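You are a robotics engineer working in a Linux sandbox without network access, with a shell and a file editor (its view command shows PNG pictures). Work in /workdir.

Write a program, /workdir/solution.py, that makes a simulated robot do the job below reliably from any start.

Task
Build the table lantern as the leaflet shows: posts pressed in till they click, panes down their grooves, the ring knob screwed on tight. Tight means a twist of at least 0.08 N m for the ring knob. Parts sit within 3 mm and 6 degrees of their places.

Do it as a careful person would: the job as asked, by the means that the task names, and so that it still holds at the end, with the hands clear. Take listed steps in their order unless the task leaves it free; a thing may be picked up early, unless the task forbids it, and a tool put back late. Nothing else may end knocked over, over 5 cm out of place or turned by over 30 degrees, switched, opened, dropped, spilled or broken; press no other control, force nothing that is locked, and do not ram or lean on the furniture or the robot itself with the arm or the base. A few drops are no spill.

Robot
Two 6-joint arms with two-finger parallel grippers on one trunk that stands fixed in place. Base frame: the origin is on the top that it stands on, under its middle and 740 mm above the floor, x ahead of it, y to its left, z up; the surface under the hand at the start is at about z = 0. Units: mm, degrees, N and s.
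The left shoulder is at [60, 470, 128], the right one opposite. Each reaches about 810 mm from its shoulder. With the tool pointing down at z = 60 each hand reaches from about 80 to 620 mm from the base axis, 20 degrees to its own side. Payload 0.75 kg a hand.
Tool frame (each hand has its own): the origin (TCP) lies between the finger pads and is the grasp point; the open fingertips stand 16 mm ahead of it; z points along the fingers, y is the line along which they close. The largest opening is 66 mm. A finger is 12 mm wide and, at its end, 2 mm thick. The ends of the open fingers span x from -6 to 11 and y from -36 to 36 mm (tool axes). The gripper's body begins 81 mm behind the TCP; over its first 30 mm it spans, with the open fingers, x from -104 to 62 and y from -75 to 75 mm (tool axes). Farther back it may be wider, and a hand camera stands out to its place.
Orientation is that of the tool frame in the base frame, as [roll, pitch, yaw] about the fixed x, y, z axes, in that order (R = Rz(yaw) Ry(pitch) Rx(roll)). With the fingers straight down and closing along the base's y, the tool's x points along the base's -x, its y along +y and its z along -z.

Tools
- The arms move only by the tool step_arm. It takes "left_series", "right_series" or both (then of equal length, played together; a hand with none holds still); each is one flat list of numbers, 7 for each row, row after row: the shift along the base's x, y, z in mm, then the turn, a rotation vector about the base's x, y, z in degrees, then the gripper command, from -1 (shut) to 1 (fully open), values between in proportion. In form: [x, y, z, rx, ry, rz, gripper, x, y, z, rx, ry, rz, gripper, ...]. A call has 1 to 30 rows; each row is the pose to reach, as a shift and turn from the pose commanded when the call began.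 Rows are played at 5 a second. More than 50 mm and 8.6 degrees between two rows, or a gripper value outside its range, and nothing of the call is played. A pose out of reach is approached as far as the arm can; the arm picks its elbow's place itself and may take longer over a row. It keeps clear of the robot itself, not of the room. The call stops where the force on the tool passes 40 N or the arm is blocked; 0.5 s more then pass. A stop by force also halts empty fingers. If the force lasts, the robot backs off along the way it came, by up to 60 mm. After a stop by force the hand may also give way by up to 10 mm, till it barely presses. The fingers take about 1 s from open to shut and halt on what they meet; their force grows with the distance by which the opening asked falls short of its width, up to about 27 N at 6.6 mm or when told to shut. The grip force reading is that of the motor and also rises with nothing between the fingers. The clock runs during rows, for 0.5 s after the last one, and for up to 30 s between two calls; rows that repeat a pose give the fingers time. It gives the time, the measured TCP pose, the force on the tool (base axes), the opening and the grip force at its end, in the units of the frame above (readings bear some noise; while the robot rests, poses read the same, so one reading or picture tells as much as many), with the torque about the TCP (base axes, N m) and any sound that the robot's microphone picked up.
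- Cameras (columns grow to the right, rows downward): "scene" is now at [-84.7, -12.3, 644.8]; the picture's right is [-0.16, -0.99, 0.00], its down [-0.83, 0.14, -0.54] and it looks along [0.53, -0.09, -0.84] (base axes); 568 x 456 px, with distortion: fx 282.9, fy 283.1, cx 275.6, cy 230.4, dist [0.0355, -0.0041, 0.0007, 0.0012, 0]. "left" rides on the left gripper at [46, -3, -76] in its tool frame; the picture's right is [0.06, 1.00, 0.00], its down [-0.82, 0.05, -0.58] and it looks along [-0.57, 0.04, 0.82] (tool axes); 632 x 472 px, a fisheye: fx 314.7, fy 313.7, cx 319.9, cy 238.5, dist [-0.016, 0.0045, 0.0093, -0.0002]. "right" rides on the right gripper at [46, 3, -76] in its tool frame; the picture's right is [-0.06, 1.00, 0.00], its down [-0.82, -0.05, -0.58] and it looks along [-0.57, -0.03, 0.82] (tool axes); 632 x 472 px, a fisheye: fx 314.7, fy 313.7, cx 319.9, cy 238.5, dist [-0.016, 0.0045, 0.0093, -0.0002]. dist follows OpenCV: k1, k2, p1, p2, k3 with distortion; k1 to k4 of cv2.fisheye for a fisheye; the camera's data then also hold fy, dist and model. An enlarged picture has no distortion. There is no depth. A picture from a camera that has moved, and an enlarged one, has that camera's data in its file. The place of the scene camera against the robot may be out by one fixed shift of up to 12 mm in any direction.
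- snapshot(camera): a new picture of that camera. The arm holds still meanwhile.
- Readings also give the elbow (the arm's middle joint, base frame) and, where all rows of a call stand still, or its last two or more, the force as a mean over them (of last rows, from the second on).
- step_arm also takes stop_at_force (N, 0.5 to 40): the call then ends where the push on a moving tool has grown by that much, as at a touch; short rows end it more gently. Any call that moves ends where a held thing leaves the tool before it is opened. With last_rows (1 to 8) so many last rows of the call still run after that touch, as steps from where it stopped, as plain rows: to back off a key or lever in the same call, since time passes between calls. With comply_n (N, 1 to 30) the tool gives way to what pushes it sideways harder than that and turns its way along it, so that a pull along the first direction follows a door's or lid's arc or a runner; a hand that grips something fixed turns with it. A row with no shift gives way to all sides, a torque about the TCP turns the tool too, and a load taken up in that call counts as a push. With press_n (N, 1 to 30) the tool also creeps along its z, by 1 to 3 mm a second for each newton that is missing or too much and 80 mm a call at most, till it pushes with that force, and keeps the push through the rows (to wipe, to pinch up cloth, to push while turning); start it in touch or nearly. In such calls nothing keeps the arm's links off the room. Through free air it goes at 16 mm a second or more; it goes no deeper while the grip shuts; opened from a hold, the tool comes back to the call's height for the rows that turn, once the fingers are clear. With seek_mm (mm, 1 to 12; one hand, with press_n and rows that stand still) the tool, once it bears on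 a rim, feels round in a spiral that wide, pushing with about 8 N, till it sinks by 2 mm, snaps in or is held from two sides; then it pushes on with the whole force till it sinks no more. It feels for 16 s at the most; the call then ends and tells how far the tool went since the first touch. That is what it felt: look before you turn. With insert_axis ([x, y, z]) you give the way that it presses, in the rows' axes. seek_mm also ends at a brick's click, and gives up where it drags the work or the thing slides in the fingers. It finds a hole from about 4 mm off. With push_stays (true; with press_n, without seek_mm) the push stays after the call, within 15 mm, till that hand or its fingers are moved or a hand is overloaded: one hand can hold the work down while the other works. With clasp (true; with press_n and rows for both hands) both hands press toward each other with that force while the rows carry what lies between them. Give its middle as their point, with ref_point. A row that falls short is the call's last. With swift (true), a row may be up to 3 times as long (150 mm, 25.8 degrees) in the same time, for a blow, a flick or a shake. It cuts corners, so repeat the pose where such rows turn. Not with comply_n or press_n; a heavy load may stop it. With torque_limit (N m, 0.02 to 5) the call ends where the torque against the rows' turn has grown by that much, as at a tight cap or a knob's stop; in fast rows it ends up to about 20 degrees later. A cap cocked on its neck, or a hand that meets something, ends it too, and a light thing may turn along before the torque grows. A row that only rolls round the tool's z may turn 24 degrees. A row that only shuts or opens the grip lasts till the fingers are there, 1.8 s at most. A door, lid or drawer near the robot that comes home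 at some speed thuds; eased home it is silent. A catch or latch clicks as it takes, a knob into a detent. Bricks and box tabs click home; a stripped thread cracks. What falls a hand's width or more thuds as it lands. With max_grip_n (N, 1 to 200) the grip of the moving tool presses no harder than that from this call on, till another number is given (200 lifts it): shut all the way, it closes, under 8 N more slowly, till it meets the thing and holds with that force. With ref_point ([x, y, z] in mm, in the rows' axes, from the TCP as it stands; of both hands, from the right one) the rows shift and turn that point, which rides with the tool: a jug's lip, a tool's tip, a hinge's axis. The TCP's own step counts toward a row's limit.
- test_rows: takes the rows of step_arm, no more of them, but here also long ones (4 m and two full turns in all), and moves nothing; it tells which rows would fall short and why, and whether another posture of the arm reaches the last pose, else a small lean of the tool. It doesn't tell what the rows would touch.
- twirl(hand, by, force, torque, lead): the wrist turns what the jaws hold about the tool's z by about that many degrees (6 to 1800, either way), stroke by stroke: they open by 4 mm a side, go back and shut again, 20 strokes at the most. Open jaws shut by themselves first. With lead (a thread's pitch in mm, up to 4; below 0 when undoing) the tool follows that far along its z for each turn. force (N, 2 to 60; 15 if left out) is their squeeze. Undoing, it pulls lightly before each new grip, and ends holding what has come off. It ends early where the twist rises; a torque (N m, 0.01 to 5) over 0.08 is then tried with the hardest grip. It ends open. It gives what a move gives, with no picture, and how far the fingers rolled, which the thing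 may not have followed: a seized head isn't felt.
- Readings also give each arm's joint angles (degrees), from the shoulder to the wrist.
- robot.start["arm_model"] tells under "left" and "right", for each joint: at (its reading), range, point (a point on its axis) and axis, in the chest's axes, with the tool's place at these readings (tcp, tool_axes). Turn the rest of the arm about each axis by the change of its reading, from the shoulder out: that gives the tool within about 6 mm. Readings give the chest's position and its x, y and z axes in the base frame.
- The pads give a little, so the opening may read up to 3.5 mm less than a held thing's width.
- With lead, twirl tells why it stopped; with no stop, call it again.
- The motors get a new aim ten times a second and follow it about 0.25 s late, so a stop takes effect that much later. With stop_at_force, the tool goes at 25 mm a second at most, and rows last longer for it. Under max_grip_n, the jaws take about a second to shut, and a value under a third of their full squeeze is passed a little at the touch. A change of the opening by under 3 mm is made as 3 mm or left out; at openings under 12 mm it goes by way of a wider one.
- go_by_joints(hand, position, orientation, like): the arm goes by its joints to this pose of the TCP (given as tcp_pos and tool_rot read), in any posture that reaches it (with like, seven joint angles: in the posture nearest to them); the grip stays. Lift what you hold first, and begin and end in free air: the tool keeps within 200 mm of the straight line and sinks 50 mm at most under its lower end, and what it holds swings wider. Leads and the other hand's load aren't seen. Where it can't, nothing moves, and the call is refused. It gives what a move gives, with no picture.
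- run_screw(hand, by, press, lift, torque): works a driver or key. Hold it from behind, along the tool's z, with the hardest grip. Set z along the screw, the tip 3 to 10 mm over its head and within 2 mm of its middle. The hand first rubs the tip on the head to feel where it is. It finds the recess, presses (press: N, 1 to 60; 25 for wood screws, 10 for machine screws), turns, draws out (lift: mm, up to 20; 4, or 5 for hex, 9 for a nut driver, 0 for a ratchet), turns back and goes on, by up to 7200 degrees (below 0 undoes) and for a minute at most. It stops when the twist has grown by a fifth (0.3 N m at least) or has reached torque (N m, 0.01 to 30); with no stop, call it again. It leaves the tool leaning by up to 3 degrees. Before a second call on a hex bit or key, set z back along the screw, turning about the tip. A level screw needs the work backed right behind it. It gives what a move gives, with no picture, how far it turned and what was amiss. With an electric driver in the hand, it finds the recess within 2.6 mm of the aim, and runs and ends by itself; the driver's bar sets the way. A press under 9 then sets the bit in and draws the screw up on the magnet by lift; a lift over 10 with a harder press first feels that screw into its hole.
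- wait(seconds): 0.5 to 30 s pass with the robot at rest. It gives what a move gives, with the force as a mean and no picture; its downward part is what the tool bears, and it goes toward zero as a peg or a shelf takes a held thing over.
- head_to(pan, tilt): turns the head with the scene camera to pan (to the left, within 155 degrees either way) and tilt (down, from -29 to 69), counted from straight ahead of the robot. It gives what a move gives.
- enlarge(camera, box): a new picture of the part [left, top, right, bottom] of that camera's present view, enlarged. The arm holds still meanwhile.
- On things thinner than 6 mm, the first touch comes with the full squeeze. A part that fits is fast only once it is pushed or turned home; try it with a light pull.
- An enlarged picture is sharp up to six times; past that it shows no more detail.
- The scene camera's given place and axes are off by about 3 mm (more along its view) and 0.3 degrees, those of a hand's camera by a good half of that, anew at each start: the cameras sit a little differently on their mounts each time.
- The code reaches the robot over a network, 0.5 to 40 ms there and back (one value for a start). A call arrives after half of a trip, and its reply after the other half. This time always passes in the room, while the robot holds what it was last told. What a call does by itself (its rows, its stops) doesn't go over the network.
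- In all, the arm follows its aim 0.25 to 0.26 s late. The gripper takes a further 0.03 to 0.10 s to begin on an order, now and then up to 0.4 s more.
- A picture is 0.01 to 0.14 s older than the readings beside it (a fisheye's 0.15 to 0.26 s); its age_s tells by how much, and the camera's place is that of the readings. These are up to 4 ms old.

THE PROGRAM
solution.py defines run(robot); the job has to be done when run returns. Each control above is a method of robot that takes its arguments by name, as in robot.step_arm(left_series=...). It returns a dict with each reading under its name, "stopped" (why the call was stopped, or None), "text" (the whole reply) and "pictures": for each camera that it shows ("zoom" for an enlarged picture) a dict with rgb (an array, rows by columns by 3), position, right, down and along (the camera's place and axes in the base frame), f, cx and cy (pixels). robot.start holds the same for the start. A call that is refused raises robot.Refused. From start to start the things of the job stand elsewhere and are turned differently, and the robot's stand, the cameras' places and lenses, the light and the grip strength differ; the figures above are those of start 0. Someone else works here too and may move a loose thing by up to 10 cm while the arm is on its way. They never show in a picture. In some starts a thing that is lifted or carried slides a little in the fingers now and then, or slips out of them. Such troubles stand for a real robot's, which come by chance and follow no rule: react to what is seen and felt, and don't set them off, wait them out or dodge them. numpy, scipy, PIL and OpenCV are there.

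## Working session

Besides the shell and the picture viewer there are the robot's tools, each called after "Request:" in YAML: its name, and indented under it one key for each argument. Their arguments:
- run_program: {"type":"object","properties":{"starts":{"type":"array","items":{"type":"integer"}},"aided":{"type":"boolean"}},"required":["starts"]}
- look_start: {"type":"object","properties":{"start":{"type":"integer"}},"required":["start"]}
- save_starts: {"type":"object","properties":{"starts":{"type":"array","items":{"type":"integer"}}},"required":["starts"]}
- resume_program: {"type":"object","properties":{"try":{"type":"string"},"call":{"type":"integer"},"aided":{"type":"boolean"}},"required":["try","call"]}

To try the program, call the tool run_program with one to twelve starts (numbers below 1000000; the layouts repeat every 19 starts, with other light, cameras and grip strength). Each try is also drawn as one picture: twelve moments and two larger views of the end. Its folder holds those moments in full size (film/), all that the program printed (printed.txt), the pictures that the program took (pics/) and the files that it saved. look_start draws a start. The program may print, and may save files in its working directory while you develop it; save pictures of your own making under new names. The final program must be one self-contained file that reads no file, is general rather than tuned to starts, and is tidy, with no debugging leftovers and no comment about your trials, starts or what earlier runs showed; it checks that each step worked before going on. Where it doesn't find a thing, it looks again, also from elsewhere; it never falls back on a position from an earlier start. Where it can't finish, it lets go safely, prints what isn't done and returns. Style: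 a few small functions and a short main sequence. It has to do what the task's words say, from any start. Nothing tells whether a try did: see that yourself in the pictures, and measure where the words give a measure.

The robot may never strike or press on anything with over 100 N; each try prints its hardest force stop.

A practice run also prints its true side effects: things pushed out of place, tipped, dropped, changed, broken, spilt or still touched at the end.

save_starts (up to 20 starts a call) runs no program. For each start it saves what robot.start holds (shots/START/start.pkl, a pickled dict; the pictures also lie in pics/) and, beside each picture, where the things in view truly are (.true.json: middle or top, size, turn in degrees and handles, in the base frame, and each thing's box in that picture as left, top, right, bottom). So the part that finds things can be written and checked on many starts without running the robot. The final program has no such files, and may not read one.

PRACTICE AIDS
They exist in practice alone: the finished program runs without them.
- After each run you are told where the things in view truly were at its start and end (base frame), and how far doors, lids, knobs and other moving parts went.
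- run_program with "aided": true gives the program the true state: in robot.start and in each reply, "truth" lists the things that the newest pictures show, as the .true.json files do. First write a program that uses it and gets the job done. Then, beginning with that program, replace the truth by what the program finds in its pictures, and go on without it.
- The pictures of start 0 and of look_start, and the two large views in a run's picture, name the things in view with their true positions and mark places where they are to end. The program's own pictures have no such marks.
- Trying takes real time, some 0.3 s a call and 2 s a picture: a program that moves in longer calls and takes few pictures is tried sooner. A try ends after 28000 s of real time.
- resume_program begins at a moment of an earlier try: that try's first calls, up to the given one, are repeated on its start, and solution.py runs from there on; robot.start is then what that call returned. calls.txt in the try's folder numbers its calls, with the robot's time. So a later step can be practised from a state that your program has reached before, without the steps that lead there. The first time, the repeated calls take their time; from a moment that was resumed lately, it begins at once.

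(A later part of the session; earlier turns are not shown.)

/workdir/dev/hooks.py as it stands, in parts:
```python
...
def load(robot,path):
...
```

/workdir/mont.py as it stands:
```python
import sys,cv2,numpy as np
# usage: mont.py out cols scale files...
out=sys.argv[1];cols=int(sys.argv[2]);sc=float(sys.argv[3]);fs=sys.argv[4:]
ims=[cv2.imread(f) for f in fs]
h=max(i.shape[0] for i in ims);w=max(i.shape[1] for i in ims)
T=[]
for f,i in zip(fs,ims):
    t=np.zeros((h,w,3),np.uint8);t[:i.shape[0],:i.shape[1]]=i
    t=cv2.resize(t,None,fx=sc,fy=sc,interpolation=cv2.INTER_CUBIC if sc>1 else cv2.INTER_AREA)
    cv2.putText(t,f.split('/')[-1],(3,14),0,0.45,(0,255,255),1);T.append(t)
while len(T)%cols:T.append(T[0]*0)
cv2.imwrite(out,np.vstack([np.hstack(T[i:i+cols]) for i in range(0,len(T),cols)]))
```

Request:
run_program:
  starts: [0,1,2,3,4,5,6,7,8,9,10,11]

```text
start 0: the program ran to its end; ended at 11 s after 13 calls; force stops 0; side effects: none; picture: runs/024_start0/film.png
truly, at the start (base frame, mm): cast lantern base middle [307.0, -36.0, 17.0], turned -45.0 degrees; snowflake pane middle [424.0, 299.0, 64.0], turned -2.0 degrees; snowflake pane middle [423.0, 249.0, 64.0], turned -2.0 degrees; snowflake pane middle [422.0, 199.0, 64.0], turned -2.0 degrees; snowflake pane middle [420.0, 149.0, 64.0], turned -2.0 degrees; beeswax candle middle [157.0, -289.0, 35.0], turned -110.0 degrees; top frame middle [317.0, -221.0, 6.0], turned -82.0 degrees; lantern roof middle [259.0, -427.0, 38.0], turned 37.0 degrees; corner post middle [261.0, 308.0, 76.0], turned -111.0 degrees; corner post middle [243.0, 261.0, 76.0], turned -111.0 degrees; corner post middle [225.0, 214.0, 76.0], turned -111.0 degrees; corner post middle [207.0, 168.0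, 76.0], turned -111.0 degrees; ring knob middle [462.0, -111.0, 8.0], turned 93.0 degrees; post board middle [234.0, 238.0, 11.0], turned -111.0 degrees; pane board middle [422.0, 222.0, 13.0], turned -92.0 degrees; lantern leaflet middle [617.0, 22.0, 133.0], turned -92.0 degrees
truly, at the end (base frame, mm): cast lantern base middle [307.0, -36.0, 17.0], turned -45.0 degrees; snowflake pane middle [424.0, 299.0, 64.0], turned -2.0 degrees; snowflake pane middle [423.0, 249.0, 64.0], turned -2.0 degrees; snowflake pane middle [422.0, 199.0, 64.0], turned -2.0 degrees; snowflake pane middle [420.0, 149.0, 64.0], turned -2.0 degrees; beeswax candle middle [157.0, -289.0, 35.0], turned -110.0 degrees; top frame middle [317.0, -221.0, 6.0], turned -82.0 degrees; lantern roof middle [259.0, -427.0, 38.0], turned 37.0 degrees; corner post middle [261.0, 308.0, 76.0], turned -111.0 degrees; corner post middle [243.0, 261.0, 76.0], turned -111.0 degrees; corner post middle [225.0, 214.0, 76.0], turned -111.0 degrees; corner post middle [207.0, 168.0, 76.0], turned -111.0 degrees; ring knob middle [462.0, -111.0, 8.0], turned 93.0 degrees
(453, 568, 3) 827.0 [-9.3, 57.2]
calls 13 real s 28

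start 1: the program ran to its end; ended at 12 s after 13 calls; force stops 0; side effects: none; picture: runs/024_start1/film.png
truly, at the start (base frame, mm): cast lantern base middle [218.0, 14.0, 17.0], turned -43.0 degrees; snowflake pane middle [320.0, 331.0, 64.0], turned -7.0 degrees; snowflake pane middle [314.0, 282.0, 64.0], turned -7.0 degrees; snowflake pane middle [307.0, 232.0, 64.0], turned -7.0 degrees; snowflake pane middle [301.0, 183.0, 64.0], turned -7.0 degrees; beeswax candle middle [422.0, -267.0, 35.0], turned 101.0 degrees; top frame middle [245.0, -374.0, 6.0], turned 4.0 degrees; lantern roof middle [253.0, -183.0, 38.0], turned -93.0 degrees; corner post middle [165.0, 371.0, 76.0], turned -113.0 degrees; corner post middle [146.0, 325.0, 76.0], turned -113.0 degrees; corner post middle [127.0, 279.0, 76.0], turned -113.0 degrees; corner post middle [107.0, 233.0, 76.0], turned -113.0 degrees; ring knob middle [107.0, -148.0, 8.0], turned 148.0 degrees; pane board middle [310.0, 255.0, 13.0], turned -97.0 degrees; lantern leaflet middle [520.0, 34.0, 133.0], turned -86.0 degrees; post board middle [136.0, 302.0, 11.0], turned -113.0 degrees
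truly, at the end (base frame, mm): cast lantern base middle [218.0, 14.0, 17.0], turned -43.0 degrees; snowflake pane middle [320.0, 331.0, 64.0], turned -7.0 degrees; snowflake pane middle [314.0, 282.0, 64.0], turned -7.0 degrees; snowflake pane middle [307.0, 232.0, 64.0], turned -7.0 degrees; snowflake pane middle [301.0, 183.0, 64.0], turned -7.0 degrees; beeswax candle middle [422.0, -267.0, 35.0], turned 101.0 degrees; top frame middle [245.0, -374.0, 6.0], turned 4.0 degrees; lantern roof middle [253.0, -183.0, 38.0], turned -93.0 degrees; corner post middle [165.0, 371.0, 76.0], turned -113.0 degrees; corner post middle [146.0, 325.0, 76.0], turned -113.0 degrees; corner post middle [127.0, 279.0, 76.0], turned -113.0 degrees; corner post middle [107.0, 233.0, 76.0], turned -113.0 degrees; ring knob middle [107.0, -148.0, 8.0], turned 148.0 degrees
(453, 568, 3) 825.9 [1.9, 57.1]
calls 13 real s 28

start 2: the program ran to its end; ended at 11 s after 13 calls; force stops 0; side effects: none; picture: runs/024_start2/film.png
truly, at the start (base frame, mm): cast lantern base middle [285.0, 95.0, 17.0], turned -136.0 degrees; snowflake pane middle [322.0, 419.0, 64.0], turned -4.0 degrees; snowflake pane middle [318.0, 369.0, 64.0], turned -4.0 degrees; snowflake pane middle [315.0, 319.0, 64.0], turned -4.0 degrees; snowflake pane middle [311.0, 269.0, 64.0], turned -4.0 degrees; beeswax candle middle [78.0, -316.0, 35.0], turned -105.0 degrees; top frame middle [156.0, -90.0, 6.0], turned 102.0 degrees; lantern roof middle [324.0, -94.0, 38.0], turned 125.0 degrees; corner post middle [60.0, 256.0, 76.0], turned -111.0 degrees; corner post middle [42.0, 209.0, 76.0], turned -111.0 degrees; corner post middle [24.0, 163.0, 76.0], turned -111.0 degrees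; corner post middle [6.0, 116.0, 76.0], turned -111.0 degrees; ring knob middle [290.0, -221.0, 8.0], turned -143.0 degrees; lantern leaflet middle [525.0, 41.0, 133.0], turned -89.0 degrees; pane board middle [316.0, 342.0, 13.0], turned -94.0 degrees; post board middle [33.0, 186.0, 11.0], turned -111.0 degrees
truly, at the end (base frame, mm): cast lantern base middle [285.0, 95.0, 17.0], turned -136.0 degrees; snowflake pane middle [322.0, 419.0, 64.0], turned -4.0 degrees; snowflake pane middle [318.0, 369.0, 64.0], turned -4.0 degrees; snowflake pane middle [315.0, 319.0, 64.0], turned -4.0 degrees; snowflake pane middle [311.0, 269.0, 64.0], turned -4.0 degrees; beeswax candle middle [78.0, -316.0, 35.0], turned -105.0 degrees; top frame middle [156.0, -90.0, 6.0], turned 102.0 degrees; lantern roof middle [324.0, -94.0, 38.0], turned 125.0 degrees; corner post middle [60.0, 256.0, 76.0], turned -111.0 degrees; corner post middle [42.0, 209.0, 76.0], turned -111.0 degrees; corner post middle [24.0, 163.0, 76.0], turned -111.0 degrees; corner post middle [6.0, 116.0, 76.0], turned -111.0 degrees; ring knob middle [290.0, -221.0, 8.0], turned -143.0 degrees
(453, 568, 3) 821.7 [3.0, 63.6]
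calls 13 real s 27

start 3: the program ran to its end; ended at 11 s after 13 calls; force stops 0; side effects: none; picture: runs/024_start3/film.png
truly, at the start (base frame, mm): cast lantern base middle [212.0, 26.0, 17.0], turned 39.0 degrees; snowflake pane middle [383.0, 376.0, 64.0], turned -9.0 degrees; snowflake pane middle [375.0, 326.0, 64.0], turned -9.0 degrees; snowflake pane middle [367.0, 277.0, 64.0], turned -9.0 degrees; snowflake pane middle [359.0, 228.0, 64.0], turned -9.0 degrees; beeswax candle middle [195.0, -303.0, 35.0], turned 161.0 degrees; top frame middle [139.0, -179.0, 6.0], turned -176.0 degrees; lantern roof middle [375.0, -184.0, 38.0], turned -60.0 degrees; corner post middle [196.0, 308.0, 76.0], turned -124.0 degrees; corner post middle [168.0, 266.0, 76.0], turned -124.0 degrees; corner post middle [141.0, 225.0, 76.0], turned -124.0 degrees; corner post middle [113.0, 183.0, 76.0], turned -124.0 degrees; ring knob middle [392.0, -331.0, 8.0], turned 67.0 degrees; pane board middle [371.0, 300.0, 13.0], turned -99.0 degrees; lantern leaflet middle [581.0, 10.0, 133.0], turned -89.0 degrees; post board middle [154.0, 246.0, 11.0], turned -124.0 degrees
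truly, at the end (base frame, mm): cast lantern base middle [212.0, 26.0, 17.0], turned 39.0 degrees; snowflake pane middle [383.0, 376.0, 64.0], turned -9.0 degrees; snowflake pane middle [375.0, 326.0, 64.0], turned -9.0 degrees; snowflake pane middle [367.0, 277.0, 64.0], turned -9.0 degrees; snowflake pane middle [359.0, 228.0, 64.0], turned -9.0 degrees; beeswax candle middle [195.0, -303.0, 35.0], turned 161.0 degrees; top frame middle [139.0, -179.0, 6.0], turned -176.0 degrees; lantern roof middle [375.0, -184.0, 38.0], turned -60.0 degrees; corner post middle [196.0, 308.0, 76.0], turned -124.0 degrees; corner post middle [168.0, 266.0, 76.0], turned -124.0 degrees; corner post middle [141.0, 225.0, 76.0], turned -124.0 degrees; corner post middle [113.0, 183.0, 76.0], turned -124.0 degrees; ring knob middle [392.0, -331.0, 8.0], turned 67.0 degrees
(453, 568, 3) 681.8 [9.2, 54.9]
calls 13 real s 32

start 4: the program ran to its end; ended at 11 s after 13 calls; force stops 0; side effects: none; picture: runs/024_start4/film.png
truly, at the start (base frame, mm): cast lantern base middle [157.0, 11.0, 17.0], turned -2.0 degrees; snowflake pane middle [257.0, 394.0, 64.0], turned -3.0 degrees; snowflake pane middle [255.0, 344.0, 64.0], turned -3.0 degrees; snowflake pane middle [253.0, 294.0, 64.0], turned -3.0 degrees; snowflake pane middle [251.0, 244.0, 64.0], turned -3.0 degrees; beeswax candle middle [98.0, -161.0, 35.0], turned -22.0 degrees; top frame middle [253.0, -344.0, 6.0], turned 158.0 degrees; lantern roof middle [228.0, -175.0, 38.0], turned -99.0 degrees; corner post middle [70.0, 316.0, 76.0], turned -100.0 degrees; corner post middle [62.0, 266.0, 76.0], turned -100.0 degrees; corner post middle [53.0, 217.0, 76.0], turned -100.0 degrees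; corner post middle [45.0, 168.0, 76.0], turned -100.0 degrees; ring knob middle [291.0, 91.0, 8.0], turned -7.0 degrees; lantern leaflet middle [450.0, -57.0, 133.0], turned -91.0 degrees; pane board middle [254.0, 317.0, 13.0], turned -93.0 degrees; post board middle [58.0, 242.0, 11.0], turned -100.0 degrees
truly, at the end (base frame, mm): cast lantern base middle [157.0, 11.0, 17.0], turned -2.0 degrees; snowflake pane middle [257.0, 394.0, 64.0], turned -3.0 degrees; snowflake pane middle [255.0, 344.0, 64.0], turned -3.0 degrees; snowflake pane middle [253.0, 294.0, 64.0], turned -3.0 degrees; snowflake pane middle [251.0, 244.0, 64.0], turned -3.0 degrees; beeswax candle middle [98.0, -161.0, 35.0], turned -22.0 degrees; top frame middle [253.0, -344.0, 6.0], turned 158.0 degrees; lantern roof middle [228.0, -175.0, 38.0], turned -99.0 degrees; corner post middle [70.0, 316.0, 76.0], turned -100.0 degrees; corner post middle [62.0, 266.0, 76.0], turned -100.0 degrees; corner post middle [53.0, 217.0, 76.0], turned -100.0 degrees; corner post middle [45.0, 168.0, 76.0], turned -100.0 degrees; ring knob middle [291.0, 91.0, 8.0], turned -7.0 degrees
(453, 568, 3) 633.3 [5.4, 61.5]
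calls 13 real s 29

start 5: the program ran to its end; ended at 11 s after 13 calls; force stops 0; side effects: none; picture: runs/024_start5/film.png
truly, at the start (base frame, mm): cast lantern base middle [305.0, 98.0, 17.0], turned 95.0 degrees; snowflake pane middle [429.0, 368.0, 64.0], turned -6.0 degrees; snowflake pane middle [423.0, 318.0, 64.0], turned -6.0 degrees; snowflake pane middle [418.0, 268.0, 64.0], turned -6.0 degrees; snowflake pane middle [413.0, 219.0, 64.0], turned -6.0 degrees; beeswax candle middle [180.0, -242.0, 35.0], turned -21.0 degrees; top frame middle [356.0, -97.0, 6.0], turned -144.0 degrees; lantern roof middle [473.0, -305.0, 38.0], turned -178.0 degrees; corner post middle [260.0, 374.0, 76.0], turned -108.0 degrees; corner post middle [244.0, 327.0, 76.0], turned -108.0 degrees; corner post middle [229.0, 279.0, 76.0], turned -108.0 degrees; corner post middle [213.0, 232.0, 76.0], turned -108.0 degrees; ring knob middle [231.0, -374.0, 8.0], turned -116.0 degrees; post board middle [237.0, 303.0, 11.0], turned -108.0 degrees; pane board middle [421.0, 291.0, 13.0], turned -96.0 degrees; lantern leaflet middle [617.0, 126.0, 133.0], turned -93.0 degrees
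truly, at the end (base frame, mm): cast lantern base middle [305.0, 98.0, 17.0], turned 95.0 degrees; snowflake pane middle [429.0, 368.0, 64.0], turned -6.0 degrees; snowflake pane middle [423.0, 318.0, 64.0], turned -6.0 degrees; snowflake pane middle [418.0, 268.0, 64.0], turned -6.0 degrees; snowflake pane middle [413.0, 219.0, 64.0], turned -6.0 degrees; beeswax candle middle [180.0, -242.0, 35.0], turned -21.0 degrees; top frame middle [356.0, -97.0, 6.0], turned -144.0 degrees; lantern roof middle [473.0, -305.0, 38.0], turned -178.0 degrees; corner post middle [260.0, 374.0, 76.0], turned -108.0 degrees; corner post middle [244.0, 327.0, 76.0], turned -108.0 degrees; corner post middle [229.0, 279.0, 76.0], turned -108.0 degrees; corner post middle [213.0, 232.0, 76.0], turned -108.0 degrees; ring knob middle [231.0, -374.0, 8.0], turned -116.0 degrees
(453, 568, 3) 650.8 [0.7, 59.8]
calls 13 real s 31

start 6: the program ran to its end; ended at 10 s after 13 calls; force stops 0; side effects: none; picture: runs/024_start6/film.png
truly, at the start (base frame, mm): cast lantern base middle [302.0, 104.0, 17.0], turned 15.0 degrees; snowflake pane middle [415.0, 380.0, 64.0], turned -2.0 degrees; snowflake pane middle [413.0, 330.0, 64.0], turned -2.0 degrees; snowflake pane middle [412.0, 280.0, 64.0], turned -2.0 degrees; snowflake pane middle [410.0, 230.0, 64.0], turned -2.0 degrees; beeswax candle middle [432.0, 13.0, 35.0], turned -107.0 degrees; top frame middle [144.0, -266.0, 6.0], turned 143.0 degrees; lantern roof middle [427.0, -212.0, 38.0], turned -90.0 degrees; corner post middle [278.0, 397.0, 76.0], turned -122.0 degrees; corner post middle [252.0, 354.0, 76.0], turned -122.0 degrees; corner post middle [225.0, 312.0, 76.0], turned -122.0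 degrees; corner post middle [198.0, 270.0, 76.0], turned -122.0 degrees; ring knob middle [344.0, -80.0, 8.0], turned 131.0 degrees; post board middle [238.0, 333.0, 11.0], turned -122.0 degrees; pane board middle [413.0, 303.0, 13.0], turned -92.0 degrees; lantern leaflet middle [612.0, 64.0, 133.0], turned -90.0 degrees
truly, at the end (base frame, mm): cast lantern base middle [302.0, 104.0, 17.0], turned 15.0 degrees; snowflake pane middle [415.0, 380.0, 64.0], turned -2.0 degrees; snowflake pane middle [413.0, 330.0, 64.0], turned -2.0 degrees; snowflake pane middle [412.0, 280.0, 64.0], turned -2.0 degrees; snowflake pane middle [410.0, 230.0, 64.0], turned -2.0 degrees; beeswax candle middle [432.0, 13.0, 35.0], turned -107.0 degrees; top frame middle [144.0, -266.0, 6.0], turned 143.0 degrees; lantern roof middle [427.0, -212.0, 38.0], turned -90.0 degrees; corner post middle [278.0, 397.0, 76.0], turned -122.0 degrees; corner post middle [252.0, 354.0, 76.0], turned -122.0 degrees; corner post middle [225.0, 312.0, 76.0], turned -122.0 degrees; corner post middle [198.0, 270.0, 76.0], turned -122.0 degrees; ring knob middle [344.0, -80.0, 8.0], turned 131.0 degrees
(453, 568, 3) 722.4 [4.4, 60.4]
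calls 13 real s 26

start 7: the program ran to its end; ended at 12 s after 13 calls; force stops 0; side effects: none; picture: runs/024_start7/film.png
truly, at the start (base frame, mm): cast lantern base middle [291.0, 15.0, 17.0], turned -20.0 degrees; snowflake pane middle [394.0, 297.0, 64.0], turned 1.0 degrees; snowflake pane middle [394.0, 247.0, 64.0], turned 1.0 degrees; snowflake pane middle [395.0, 197.0, 64.0], turned 1.0 degrees; snowflake pane middle [395.0, 147.0, 64.0], turned 1.0 degrees; beeswax candle middle [194.0, -277.0, 35.0], turned 60.0 degrees; top frame middle [238.0, -168.0, 6.0], turned -93.0 degrees; lantern roof middle [451.0, -326.0, 38.0], turned -107.0 degrees; corner post middle [138.0, 249.0, 76.0], turned -100.0 degrees; corner post middle [129.0, 200.0, 76.0], turned -100.0 degrees; corner post middle [121.0, 150.0, 76.0], turned -100.0 degrees; corner post middle [112.0, 101.0, 76.0], turned -100.0 degrees; ring knob middle [8.0, -264.0, 8.0], turned -42.0 degrees; pane board middle [395.0, 220.0, 13.0], turned -89.0 degrees; lantern leaflet middle [572.0, 24.0, 133.0], turned -91.0 degrees; post board middle [125.0, 175.0, 11.0], turned -100.0 degrees
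truly, at the end (base frame, mm): cast lantern base middle [291.0, 15.0, 17.0], turned -20.0 degrees; snowflake pane middle [394.0, 297.0, 64.0], turned 1.0 degrees; snowflake pane middle [394.0, 247.0, 64.0], turned 1.0 degrees; snowflake pane middle [395.0, 197.0, 64.0], turned 1.0 degrees; snowflake pane middle [395.0, 147.0, 64.0], turned 1.0 degrees; beeswax candle middle [194.0, -277.0, 35.0], turned 60.0 degrees; top frame middle [238.0, -168.0, 6.0], turned -93.0 degrees; lantern roof middle [451.0, -326.0, 38.0], turned -107.0 degrees; corner post middle [138.0, 249.0, 76.0], turned -100.0 degrees; corner post middle [129.0, 200.0, 76.0], turned -100.0 degrees; corner post middle [121.0, 150.0, 76.0], turned -100.0 degrees; corner post middle [112.0, 101.0, 76.0], turned -100.0 degrees; ring knob middle [8.0, -264.0, 8.0], turned -42.0 degrees
(453, 568, 3) 831.4 [-2.2, 58.3]
calls 13 real s 29

start 8: the program ran to its end; ended at 11 s after 13 calls; force stops 0; side effects: none; picture: runs/024_start8/film.png
truly, at the start (base frame, mm): cast lantern base middle [210.0, -43.0, 17.0], turned -71.0 degrees; snowflake pane middle [356.0, 329.0, 64.0], turned 7.0 degrees; snowflake pane middle [362.0, 279.0, 64.0], turned 7.0 degrees; snowflake pane middle [368.0, 229.0, 64.0], turned 7.0 degrees; snowflake pane middle [374.0, 180.0, 64.0], turned 7.0 degrees; beeswax candle middle [319.0, -227.0, 35.0], turned -103.0 degrees; top frame middle [122.0, -264.0, 6.0], turned 151.0 degrees; lantern roof middle [397.0, -88.0, 38.0], turned 93.0 degrees; corner post middle [149.0, 230.0, 76.0], turned -125.0 degrees; corner post middle [120.0, 190.0, 76.0], turned -125.0 degrees; corner post middle [91.0, 149.0, 76.0], turned -125.0 degrees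; corner post middle [63.0, 108.0, 76.0], turned -125.0 degrees; ring knob middle [251.0, -175.0, 8.0], turned -28.0 degrees; pane board middle [365.0, 252.0, 13.0], turned -83.0 degrees; lantern leaflet middle [576.0, 9.0, 133.0], turned -90.0 degrees; post board middle [106.0, 169.0, 11.0], turned -125.0 degrees
truly, at the end (base frame, mm): cast lantern base middle [210.0, -43.0, 17.0], turned -71.0 degrees; snowflake pane middle [356.0, 329.0, 64.0], turned 7.0 degrees; snowflake pane middle [362.0, 279.0, 64.0], turned 7.0 degrees; snowflake pane middle [368.0, 229.0, 64.0], turned 7.0 degrees; snowflake pane middle [374.0, 180.0, 64.0], turned 7.0 degrees; beeswax candle middle [319.0, -227.0, 35.0], turned -103.0 degrees; top frame middle [122.0, -264.0, 6.0], turned 151.0 degrees; lantern roof middle [397.0, -88.0, 38.0], turned 93.0 degrees; corner post middle [149.0, 230.0, 76.0], turned -125.0 degrees; corner post middle [120.0, 190.0, 76.0], turned -125.0 degrees; corner post middle [91.0, 149.0, 76.0], turned -125.0 degrees; corner post middle [63.0, 108.0, 76.0], turned -125.0 degrees; ring knob middle [251.0, -175.0, 8.0], turned -28.0 degrees
(453, 568, 3) 820.4 [-7.2, 59.5]
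calls 13 real s 31

start 9: the program ran to its end; ended at 11 s after 13 calls; force stops 0; side effects: none; picture: runs/024_start9/film.png
truly, at the start (base frame, mm): cast lantern base middle [357.0, -45.0, 17.0], turned 167.0 degrees; snowflake pane middle [414.0, 229.0, 64.0], turned 1.0 degrees; snowflake pane middle [415.0, 179.0, 64.0], turned 1.0 degrees; snowflake pane middle [416.0, 129.0, 64.0], turned 1.0 degrees; snowflake pane middle [417.0, 79.0, 64.0], turned 1.0 degrees; beeswax candle middle [207.0, -402.0, 35.0], turned 114.0 degrees; top frame middle [293.0, -206.0, 6.0], turned -95.0 degrees; lantern roof middle [446.0, -255.0, 38.0], turned -94.0 degrees; corner post middle [157.0, 243.0, 76.0], turned -71.0 degrees; corner post middle [173.0, 196.0, 76.0], turned -71.0 degrees; corner post middle [189.0, 149.0, 76.0], turned -71.0 degrees; corner post middle [205.0, 101.0, 76.0], turned -71.0 degrees; ring knob middle [139.0, -209.0, 8.0], turned -95.0 degrees; pane board middle [415.0, 152.0, 13.0], turned -89.0 degrees; post board middle [181.0, 172.0, 11.0], turned -71.0 degrees; lantern leaflet middle [629.0, -113.0, 133.0], turned -90.0 degrees
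truly, at the end (base frame, mm): cast lantern base middle [357.0, -45.0, 17.0], turned 167.0 degrees; snowflake pane middle [414.0, 229.0, 64.0], turned 1.0 degrees; snowflake pane middle [415.0, 179.0, 64.0], turned 1.0 degrees; snowflake pane middle [416.0, 129.0, 64.0], turned 1.0 degrees; snowflake pane middle [417.0, 79.0, 64.0], turned 1.0 degrees; beeswax candle middle [207.0, -402.0, 35.0], turned 114.0 degrees; top frame middle [293.0, -206.0, 6.0], turned -95.0 degrees; lantern roof middle [446.0, -255.0, 38.0], turned -94.0 degrees; corner post middle [157.0, 243.0, 76.0], turned -71.0 degrees; corner post middle [173.0, 196.0, 76.0], turned -71.0 degrees; corner post middle [189.0, 149.0, 76.0], turned -71.0 degrees; corner post middle [205.0, 101.0, 76.0], turned -71.0 degrees; ring knob middle [139.0, -209.0, 8.0], turned -95.0 degrees
(453, 568, 3) 768.0 [-8.9, 57.7]
calls 13 real s 31

start 10: the program ran to its end; ended at 11 s after 13 calls; force stops 0; side effects: none; picture: runs/024_start10/film.png
truly, at the start (base frame, mm): cast lantern base middle [215.0, -37.0, 17.0], turned 12.0 degrees; snowflake pane middle [308.0, 251.0, 64.0], turned -9.0 degrees; snowflake pane middle [299.0, 201.0, 64.0], turned -9.0 degrees; snowflake pane middle [291.0, 152.0, 64.0], turned -9.0 degrees; snowflake pane middle [283.0, 103.0, 64.0], turned -9.0 degrees; beeswax candle middle [222.0, -386.0, 35.0], turned -31.0 degrees; top frame middle [155.0, -259.0, 6.0], turned 15.0 degrees; lantern roof middle [338.0, -228.0, 38.0], turned -96.0 degrees; corner post middle [109.0, 236.0, 76.0], turned -77.0 degrees; corner post middle [120.0, 187.0, 76.0], turned -77.0 degrees; corner post middle [132.0, 138.0, 76.0], turned -77.0 degrees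; corner post middle [144.0, 90.0, 76.0], turned -77.0 degrees; ring knob middle [348.0, -470.0, 8.0], turned -30.0 degrees; lantern leaflet middle [521.0, -30.0, 133.0], turned -90.0 degrees; pane board middle [295.0, 175.0, 13.0], turned -99.0 degrees; post board middle [126.0, 163.0, 11.0], turned -77.0 degrees
truly, at the end (base frame, mm): cast lantern base middle [215.0, -37.0, 17.0], turned 12.0 degrees; snowflake pane middle [308.0, 251.0, 64.0], turned -9.0 degrees; snowflake pane middle [299.0, 201.0, 64.0], turned -9.0 degrees; snowflake pane middle [291.0, 152.0, 64.0], turned -9.0 degrees; snowflake pane middle [283.0, 103.0, 64.0], turned -9.0 degrees; beeswax candle middle [222.0, -386.0, 35.0], turned -31.0 degrees; top frame middle [155.0, -259.0, 6.0], turned 15.0 degrees; lantern roof middle [338.0, -228.0, 38.0], turned -96.0 degrees; corner post middle [109.0, 236.0, 76.0], turned -77.0 degrees; corner post middle [120.0, 187.0, 76.0], turned -77.0 degrees; corner post middle [132.0, 138.0, 76.0], turned -77.0 degrees; corner post middle [144.0, 90.0, 76.0], turned -77.0 degrees; ring knob middle [348.0, -470.0, 8.0], turned -30.0 degrees
(453, 568, 3) 852.4 [-5.6, 66.4]
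calls 13 real s 27

start 11: the program ran to its end; ended at 11 s after 13 calls; force stops 0; side effects: none; picture: runs/024_start11/film.png
truly, at the start (base frame, mm): cast lantern base middle [329.0, 97.0, 17.0], turned -155.0 degrees; snowflake pane middle [373.0, 423.0, 64.0], turned -7.0 degrees; snowflake pane middle [368.0, 374.0, 64.0], turned -7.0 degrees; snowflake pane middle [362.0, 324.0, 64.0], turned -7.0 degrees; snowflake pane middle [356.0, 274.0, 64.0], turned -7.0 degrees; beeswax candle middle [238.0, -221.0, 35.0], turned -131.0 degrees; top frame middle [207.0, -82.0, 6.0], turned -5.0 degrees; lantern roof middle [380.0, -185.0, 38.0], turned -67.0 degrees; corner post middle [59.0, 253.0, 76.0], turned -60.0 degrees; corner post middle [84.0, 209.0, 76.0], turned -60.0 degrees; corner post middle [110.0, 166.0, 76.0], turned -60.0 degrees; corner post middle [135.0, 123.0, 76.0], turned -60.0 degrees; ring knob middle [359.0, -372.0, 8.0], turned 157.0 degrees; lantern leaflet middle [578.0, 75.0, 133.0], turned -88.0 degrees; pane board middle [364.0, 347.0, 13.0], turned -97.0 degrees; post board middle [97.0, 188.0, 11.0], turned -60.0 degrees
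truly, at the end (base frame, mm): cast lantern base middle [329.0, 97.0, 17.0], turned -155.0 degrees; snowflake pane middle [373.0, 423.0, 64.0], turned -7.0 degrees; snowflake pane middle [368.0, 374.0, 64.0], turned -7.0 degrees; snowflake pane middle [362.0, 324.0, 64.0], turned -7.0 degrees; snowflake pane middle [356.0, 274.0, 64.0], turned -7.0 degrees; beeswax candle middle [238.0, -221.0, 35.0], turned -131.0 degrees; top frame middle [207.0, -82.0, 6.0], turned -5.0 degrees; lantern roof middle [380.0, -185.0, 38.0], turned -67.0 degrees; corner post middle [59.0, 253.0, 76.0], turned -60.0 degrees; corner post middle [84.0, 209.0, 76.0], turned -60.0 degrees; corner post middle [110.0, 166.0, 76.0], turned -60.0 degrees; corner post middle [135.0, 123.0, 76.0], turned -60.0 degrees; ring knob middle [359.0, -372.0, 8.0], turned 157.0 degrees
(453, 568, 3) 771.1 [2.4, 67.7]
calls 13 real s 27
```

Request:
run_program:
  starts: [12,13,14,15,16,17,18]

```text
start 12: the program ran to its end; ended at 11 s after 13 calls; force stops 0; side effects: none; picture: runs/025_start12/film.png
truly, at the start (base frame, mm): cast lantern base middle [369.0, -23.0, 17.0], turned -77.0 degrees; snowflake pane middle [380.0, 294.0, 64.0], turned 3.0 degrees; snowflake pane middle [383.0, 244.0, 64.0], turned 3.0 degrees; snowflake pane middle [385.0, 194.0, 64.0], turned 3.0 degrees; snowflake pane middle [388.0, 144.0, 64.0], turned 3.0 degrees; beeswax candle middle [461.0, -337.0, 35.0], turned 68.0 degrees; top frame middle [312.0, -208.0, 6.0], turned -94.0 degrees; lantern roof middle [450.0, -230.0, 38.0], turned -90.0 degrees; corner post middle [234.0, 295.0, 76.0], turned -92.0 degrees; corner post middle [233.0, 245.0, 76.0], turned -92.0 degrees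; corner post middle [231.0, 195.0, 76.0], turned -92.0 degrees; corner post middle [229.0, 145.0, 76.0], turned -92.0 degrees; ring knob middle [182.0, -196.0, 8.0], turned -59.0 degrees; pane board middle [384.0, 217.0, 13.0], turned -87.0 degrees; post board middle [232.0, 220.0, 11.0], turned -92.0 degrees; lantern leaflet middle [624.0, -11.0, 133.0], turned -90.0 degrees
truly, at the end (base frame, mm): cast lantern base middle [369.0, -23.0, 17.0], turned -77.0 degrees; snowflake pane middle [380.0, 294.0, 64.0], turned 3.0 degrees; snowflake pane middle [383.0, 244.0, 64.0], turned 3.0 degrees; snowflake pane middle [385.0, 194.0, 64.0], turned 3.0 degrees; snowflake pane middle [388.0, 144.0, 64.0], turned 3.0 degrees; beeswax candle middle [461.0, -337.0, 35.0], turned 68.0 degrees; top frame middle [312.0, -208.0, 6.0], turned -94.0 degrees; lantern roof middle [450.0, -230.0, 38.0], turned -90.0 degrees; corner post middle [234.0, 295.0, 76.0], turned -92.0 degrees; corner post middle [233.0, 245.0, 76.0], turned -92.0 degrees; corner post middle [231.0, 195.0, 76.0], turned -92.0 degrees; corner post middle [229.0, 145.0, 76.0], turned -92.0 degrees; ring knob middle [182.0, -196.0, 8.0], turned -59.0 degrees
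(453, 568, 3) 777.4 [-1.6, 49.4]
calls 13 real s 30

start 13: the program ran to its end; ended at 11 s after 13 calls; force stops 0; side effects: none; picture: runs/025_start13/film.png
truly, at the start (base frame, mm): cast lantern base middle [316.0, 10.0, 17.0], turned -103.0 degrees; snowflake pane middle [405.0, 330.0, 64.0], turned -6.0 degrees; snowflake pane middle [400.0, 280.0, 64.0], turned -6.0 degrees; snowflake pane middle [395.0, 231.0, 64.0], turned -6.0 degrees; snowflake pane middle [390.0, 181.0, 64.0], turned -6.0 degrees; beeswax candle middle [309.0, -414.0, 35.0], turned 48.0 degrees; top frame middle [104.0, -191.0, 6.0], turned -29.0 degrees; lantern roof middle [332.0, -150.0, 38.0], turned 179.0 degrees; corner post middle [155.0, 233.0, 76.0], turned -100.0 degrees; corner post middle [146.0, 184.0, 76.0], turned -100.0 degrees; corner post middle [138.0, 134.0, 76.0], turned -100.0 degrees; corner post middle [129.0, 85.0, 76.0], turned -100.0 degrees; ring knob middle [446.0, -304.0, 8.0], turned 160.0 degrees; pane board middle [397.0, 254.0, 13.0], turned -96.0 degrees; post board middle [142.0, 159.0, 11.0], turned -100.0 degrees; lantern leaflet middle [631.0, -47.0, 133.0], turned -89.0 degrees
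truly, at the end (base frame, mm): cast lantern base middle [316.0, 10.0, 17.0], turned -103.0 degrees; snowflake pane middle [405.0, 330.0, 64.0], turned -6.0 degrees; snowflake pane middle [400.0, 280.0, 64.0], turned -6.0 degrees; snowflake pane middle [395.0, 231.0, 64.0], turned -6.0 degrees; snowflake pane middle [390.0, 181.0, 64.0], turned -6.0 degrees; beeswax candle middle [309.0, -414.0, 35.0], turned 48.0 degrees; top frame middle [104.0, -191.0, 6.0], turned -29.0 degrees; lantern roof middle [332.0, -150.0, 38.0], turned 179.0 degrees; corner post middle [155.0, 233.0, 76.0], turned -100.0 degrees; corner post middle [146.0, 184.0, 76.0], turned -100.0 degrees; corner post middle [138.0, 134.0, 76.0], turned -100.0 degrees; corner post middle [129.0, 85.0, 76.0], turned -100.0 degrees; ring knob middle [446.0, -304.0, 8.0], turned 160.0 degrees
(453, 568, 3) 840.4 [-6.1, 59.2]
calls 13 real s 21

start 14: the program ran to its end; ended at 11 s after 13 calls; force stops 0; side effects: none; picture: runs/025_start14/film.png
truly, at the start (base frame, mm): cast lantern base middle [375.0, 17.0, 17.0], turned 2.0 degrees; snowflake pane middle [425.0, 336.0, 64.0], turned -3.0 degrees; snowflake pane middle [422.0, 286.0, 64.0], turned -3.0 degrees; snowflake pane middle [419.0, 236.0, 64.0], turned -3.0 degrees; snowflake pane middle [417.0, 186.0, 64.0], turned -3.0 degrees; beeswax candle middle [245.0, -219.0, 35.0], turned 177.0 degrees; top frame middle [376.0, -181.0, 6.0], turned -9.0 degrees; lantern roof middle [369.0, -397.0, 38.0], turned 21.0 degrees; corner post middle [201.0, 178.0, 76.0], turned -113.0 degrees; corner post middle [181.0, 132.0, 76.0], turned -113.0 degrees; corner post middle [162.0, 86.0, 76.0], turned -113.0 degrees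; corner post middle [142.0, 40.0, 76.0], turned -113.0 degrees; ring knob middle [61.0, -145.0, 8.0], turned 47.0 degrees; pane board middle [421.0, 260.0, 13.0], turned -93.0 degrees; post board middle [172.0, 109.0, 11.0], turned -113.0 degrees; lantern leaflet middle [627.0, -77.0, 133.0], turned -90.0 degrees
truly, at the end (base frame, mm): cast lantern base middle [375.0, 17.0, 17.0], turned 2.0 degrees; snowflake pane middle [425.0, 336.0, 64.0], turned -3.0 degrees; snowflake pane middle [422.0, 286.0, 64.0], turned -3.0 degrees; snowflake pane middle [419.0, 236.0, 64.0], turned -3.0 degrees; snowflake pane middle [417.0, 186.0, 64.0], turned -3.0 degrees; beeswax candle middle [245.0, -219.0, 35.0], turned 177.0 degrees; top frame middle [376.0, -181.0, 6.0], turned -9.0 degrees; lantern roof middle [369.0, -397.0, 38.0], turned 21.0 degrees; corner post middle [201.0, 178.0, 76.0], turned -113.0 degrees; corner post middle [181.0, 132.0, 76.0], turned -113.0 degrees; corner post middle [162.0, 86.0, 76.0], turned -113.0 degrees; corner post middle [142.0, 40.0, 76.0], turned -113.0 degrees; ring knob middle [61.0, -145.0, 8.0], turned 47.0 degrees
(453, 568, 3) 720.3 [-5.2, 60.7]
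calls 13 real s 23

start 15: the program ran to its end; ended at 12 s after 13 calls; force stops 0; side effects: none; picture: runs/025_start15/film.png
truly, at the start (base frame, mm): cast lantern base middle [361.0, 50.0, 17.0], turned -21.0 degrees; snowflake pane middle [432.0, 396.0, 64.0], turned 1.0 degrees; snowflake pane middle [433.0, 346.0, 64.0], turned 1.0 degrees; snowflake pane middle [434.0, 296.0, 64.0], turned 1.0 degrees; snowflake pane middle [435.0, 246.0, 64.0], turned 1.0 degrees; beeswax candle middle [433.0, -353.0, 35.0], turned 135.0 degrees; top frame middle [181.0, -172.0, 6.0], turned 96.0 degrees; lantern roof middle [365.0, -207.0, 38.0], turned -71.0 degrees; corner post middle [187.0, 351.0, 76.0], turned -102.0 degrees; corner post middle [176.0, 302.0, 76.0], turned -102.0 degrees; corner post middle [166.0, 253.0, 76.0], turned -102.0 degrees; corner post middle [155.0, 204.0, 76.0], turned -102.0 degrees; ring knob middle [314.0, -348.0, 8.0], turned 39.0 degrees; pane board middle [434.0, 320.0, 13.0], turned -89.0 degrees; post board middle [171.0, 278.0, 11.0], turned -102.0 degrees; lantern leaflet middle [621.0, 70.0, 133.0], turned -90.0 degrees
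truly, at the end (base frame, mm): cast lantern base middle [361.0, 50.0, 17.0], turned -21.0 degrees; snowflake pane middle [432.0, 396.0, 64.0], turned 1.0 degrees; snowflake pane middle [433.0, 346.0, 64.0], turned 1.0 degrees; snowflake pane middle [434.0, 296.0, 64.0], turned 1.0 degrees; snowflake pane middle [435.0, 246.0, 64.0], turned 1.0 degrees; beeswax candle middle [433.0, -353.0, 35.0], turned 135.0 degrees; top frame middle [181.0, -172.0, 6.0], turned 96.0 degrees; lantern roof middle [365.0, -207.0, 38.0], turned -71.0 degrees; corner post middle [187.0, 351.0, 76.0], turned -102.0 degrees; corner post middle [176.0, 302.0, 76.0], turned -102.0 degrees; corner post middle [166.0, 253.0, 76.0], turned -102.0 degrees; corner post middle [155.0, 204.0, 76.0], turned -102.0 degrees; ring knob middle [314.0, -348.0, 8.0], turned 39.0 degrees
(453, 568, 3) 686.1 [-1.1, 52.0]
calls 13 real s 31

start 16: the program ran to its end; ended at 11 s after 13 calls; force stops 0; side effects: none; picture: runs/025_start16/film.png
truly, at the start (base frame, mm): cast lantern base middle [208.0, 49.0, 17.0], turned -147.0 degrees; snowflake pane middle [334.0, 372.0, 64.0], turned 16.0 degrees; snowflake pane middle [348.0, 324.0, 64.0], turned 16.0 degrees; snowflake pane middle [362.0, 276.0, 64.0], turned 16.0 degrees; snowflake pane middle [376.0, 228.0, 64.0], turned 16.0 degrees; beeswax candle middle [249.0, -409.0, 35.0], turned -108.0 degrees; top frame middle [103.0, -197.0, 6.0], turned 48.0 degrees; lantern roof middle [313.0, -218.0, 38.0], turned 148.0 degrees; corner post middle [190.0, 362.0, 76.0], turned -100.0 degrees; corner post middle [182.0, 312.0, 76.0], turned -100.0 degrees; corner post middle [173.0, 263.0, 76.0], turned -100.0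 degrees; corner post middle [165.0, 214.0, 76.0], turned -100.0 degrees; ring knob middle [177.0, -382.0, 8.0], turned -132.0 degrees; pane board middle [356.0, 299.0, 13.0], turned -74.0 degrees; post board middle [178.0, 288.0, 11.0], turned -100.0 degrees; lantern leaflet middle [556.0, 74.0, 133.0], turned -91.0 degrees
truly, at the end (base frame, mm): cast lantern base middle [208.0, 49.0, 17.0], turned -147.0 degrees; snowflake pane middle [334.0, 372.0, 64.0], turned 16.0 degrees; snowflake pane middle [348.0, 324.0, 64.0], turned 16.0 degrees; snowflake pane middle [362.0, 276.0, 64.0], turned 16.0 degrees; snowflake pane middle [376.0, 228.0, 64.0], turned 16.0 degrees; beeswax candle middle [249.0, -409.0, 35.0], turned -108.0 degrees; top frame middle [103.0, -197.0, 6.0], turned 48.0 degrees; lantern roof middle [313.0, -218.0, 38.0], turned 148.0 degrees; corner post middle [190.0, 362.0, 76.0], turned -100.0 degrees; corner post middle [182.0, 312.0, 76.0], turned -100.0 degrees; corner post middle [173.0, 263.0, 76.0], turned -100.0 degrees; corner post middle [165.0, 214.0, 76.0], turned -100.0 degrees; ring knob middle [177.0, -382.0, 8.0], turned -132.0 degrees
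(453, 568, 3) 810.1 [-0.8, 68.3]
calls 13 real s 20

start 17: the program ran to its end; ended at 11 s after 13 calls; force stops 0; side effects: none; picture: runs/025_start17/film.png
truly, at the start (base frame, mm): cast lantern base middle [181.0, 35.0, 17.0], turned -17.0 degrees; snowflake pane middle [386.0, 234.0, 64.0], turned 2.0 degrees; snowflake pane middle [388.0, 184.0, 64.0], turned 2.0 degrees; snowflake pane middle [390.0, 134.0, 64.0], turned 2.0 degrees; snowflake pane middle [392.0, 84.0, 64.0], turned 2.0 degrees; beeswax candle middle [209.0, -288.0, 35.0], turned -137.0 degrees; top frame middle [327.0, -154.0, 6.0], turned -144.0 degrees; lantern roof middle [356.0, -363.0, 38.0], turned 165.0 degrees; corner post middle [134.0, 316.0, 76.0], turned -92.0 degrees; corner post middle [132.0, 266.0, 76.0], turned -92.0 degrees; corner post middle [130.0, 216.0, 76.0], turned -92.0 degrees; corner post middle [129.0, 166.0, 76.0], turned -92.0 degrees; ring knob middle [132.0, -313.0, 8.0], turned 27.0 degrees; pane board middle [389.0, 157.0, 13.0], turned -88.0 degrees; post board middle [131.0, 241.0, 11.0], turned -92.0 degrees; lantern leaflet middle [574.0, 28.0, 133.0], turned -89.0 degrees
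truly, at the end (base frame, mm): cast lantern base middle [181.0, 35.0, 17.0], turned -17.0 degrees; snowflake pane middle [386.0, 234.0, 64.0], turned 2.0 degrees; snowflake pane middle [388.0, 184.0, 64.0], turned 2.0 degrees; snowflake pane middle [390.0, 134.0, 64.0], turned 2.0 degrees; snowflake pane middle [392.0, 84.0, 64.0], turned 2.0 degrees; beeswax candle middle [209.0, -288.0, 35.0], turned -137.0 degrees; top frame middle [327.0, -154.0, 6.0], turned -144.0 degrees; lantern roof middle [356.0, -363.0, 38.0], turned 165.0 degrees; corner post middle [134.0, 316.0, 76.0], turned -92.0 degrees; corner post middle [132.0, 266.0, 76.0], turned -92.0 degrees; corner post middle [130.0, 216.0, 76.0], turned -92.0 degrees; corner post middle [129.0, 166.0, 76.0], turned -92.0 degrees; ring knob middle [132.0, -313.0, 8.0], turned 27.0 degrees
(453, 568, 3) 831.1 [-2.1, 63.9]
calls 13 real s 26

start 18: the program ran to its end; ended at 10 s after 13 calls; force stops 0; side effects: none; picture: runs/025_start18/film.png
truly, at the start (base frame, mm): cast lantern base middle [287.0, -36.0, 17.0], turned -116.0 degrees; snowflake pane middle [389.0, 288.0, 64.0], turned 12.0 degrees; snowflake pane middle [399.0, 239.0, 64.0], turned 12.0 degrees; snowflake pane middle [409.0, 190.0, 64.0], turned 12.0 degrees; snowflake pane middle [420.0, 141.0, 64.0], turned 12.0 degrees; beeswax candle middle [244.0, -462.0, 20.0], turned -78.0 degrees; top frame middle [287.0, -247.0, 6.0], turned 179.0 degrees; lantern roof middle [453.0, -297.0, 38.0], turned 107.0 degrees; corner post middle [208.0, 316.0, 76.0], turned -84.0 degrees; corner post middle [213.0, 267.0, 76.0], turned -84.0 degrees; corner post middle [218.0, 217.0, 76.0], turned -84.0 degrees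; corner post middle [223.0, 167.0, 76.0], turned -84.0 degrees; ring knob middle [239.0, -408.0, 8.0], turned 141.0 degrees; pane board middle [405.0, 213.0, 13.0], turned -78.0 degrees; post board middle [216.0, 242.0, 11.0], turned -84.0 degrees; lantern leaflet middle [624.0, 6.0, 133.0], turned -91.0 degrees
truly, at the end (base frame, mm): cast lantern base middle [287.0, -36.0, 17.0], turned -116.0 degrees; snowflake pane middle [389.0, 288.0, 64.0], turned 12.0 degrees; snowflake pane middle [399.0, 239.0, 64.0], turned 12.0 degrees; snowflake pane middle [409.0, 190.0, 64.0], turned 12.0 degrees; snowflake pane middle [420.0, 141.0, 64.0], turned 12.0 degrees; beeswax candle middle [244.0, -462.0, 20.0], turned -78.0 degrees; top frame middle [287.0, -247.0, 6.0], turned 179.0 degrees; lantern roof middle [453.0, -297.0, 38.0], turned 107.0 degrees; corner post middle [208.0, 316.0, 76.0], turned -84.0 degrees; corner post middle [213.0, 267.0, 76.0], turned -84.0 degrees; corner post middle [218.0, 217.0, 76.0], turned -84.0 degrees; corner post middle [223.0, 167.0, 76.0], turned -84.0 degrees; ring knob middle [239.0, -408.0, 8.0], turned 141.0 degrees
(453, 568, 3) 810.1 [-4.6, 56.1]
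calls 13 real s 25
```

```bash
cd /workdir && mkdir -p pano && cat > dev/pano.py <<'EOF'
import pickle,glob,cv2,numpy as np,re
for f in sorted(glob.glob('/workdir/runs/02[45]_start*/tiles.pkl')):
    n=int(re.search(r'start(\d+)',f)[1]);st,tiles,rep=pickle.load(open(f,'rb'));d=st['pictures']['scene'];H,W=d['rgb'].shape[:2]
    F=3*d['f'];c=3*np.array([d['cx'],d['cy']]);can=np.zeros((3*H,3*W,3),np.uint8)
    for t in tiles:
        s=F/t['f'];cv2.warpAffine(t['rgb'],np.array([[s,0,c[0]-s*t['cx']],[0,s,c[1]-s*t['cy']]]),can.shape[1::-1],can,cv2.INTER_LINEAR,cv2.BORDER_TRANSPARENT)
    cv2.imwrite(f'/workdir/pano/{n}.png',can[:,:,::-1]);print(n,round(d['f']),np.round(d['position']),[round(t['f']/d['f'],2) for t in tiles[:5]],np.abs(np.array(tiles[0]['along'])-d['along']).max().round(4))
EOF
python3 dev/pano.py; python3 mont.py /tmp/m.png 2 0.5 pano/{0,4,9,12}.png
```

```text
0 283 [-85. -12. 645.] [2.92, 2.78, 2.93, 2.84, 2.77] 0.0002
1 282 [-84.   3. 645.] [2.92, 2.78, 2.93, 2.84, 2.77] 0.0001
10 292 [-96.  -6. 634.] [2.92, 2.78, 2.93, 2.84, 2.77] 0.0001
11 263 [-98.   3. 632.] [2.93, 2.78, 2.93, 2.85, 2.77] 0.0001
2 281 [-92.   4. 637.] [2.92, 2.78, 2.93, 2.84, 2.77] 0.0001
3 231 [-82.  12. 648.] [2.95, 2.79, 2.95, 2.85, 2.78] 0.0
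4 214 [-90.   7. 639.] [2.96, 2.79, 2.96, 2.86, 2.78] 0.0001
5 220 [-87.   1. 642.] [2.95, 2.79, 2.96, 2.85, 2.78] 0.0001
6 246 [-88.   6. 641.] [2.94, 2.78, 2.94, 2.85, 2.78] 0.0001
7 284 [-85.  -3. 643.] [2.92, 2.78, 2.93, 2.84, 2.77] 0.0
8 281 [-87.  -9. 642.] [2.92, 2.78, 2.93, 2.84, 2.77] 0.0
9 262 [-85. -12. 644.] [2.93, 2.78, 2.94, 2.85, 2.77] 0.0001
12 265 [-75.  -2. 656.] [2.93, 2.78, 2.93, 2.85, 2.77] 0.0002
13 288 [-87.  -8. 642.] [2.92, 2.78, 2.93, 2.84, 2.77] 0.0001
14 245 [-89.  -6. 640.] [2.94, 2.78, 2.94, 2.85, 2.78] 0.0001
15 233 [-78.  -2. 652.] [2.95, 2.79, 2.95, 2.85, 2.78] 0.0001
16 277 [-99.  -1. 632.] [2.93, 2.78, 2.93, 2.85, 2.77] 0.0
17 284 [-93.  -2. 636.] [2.92, 2.78, 2.93, 2.84, 2.77] 0.0001
18 277 [-83.  -6. 646.] [2.93, 2.78, 2.93, 2.85, 2.77] 0.0001
```

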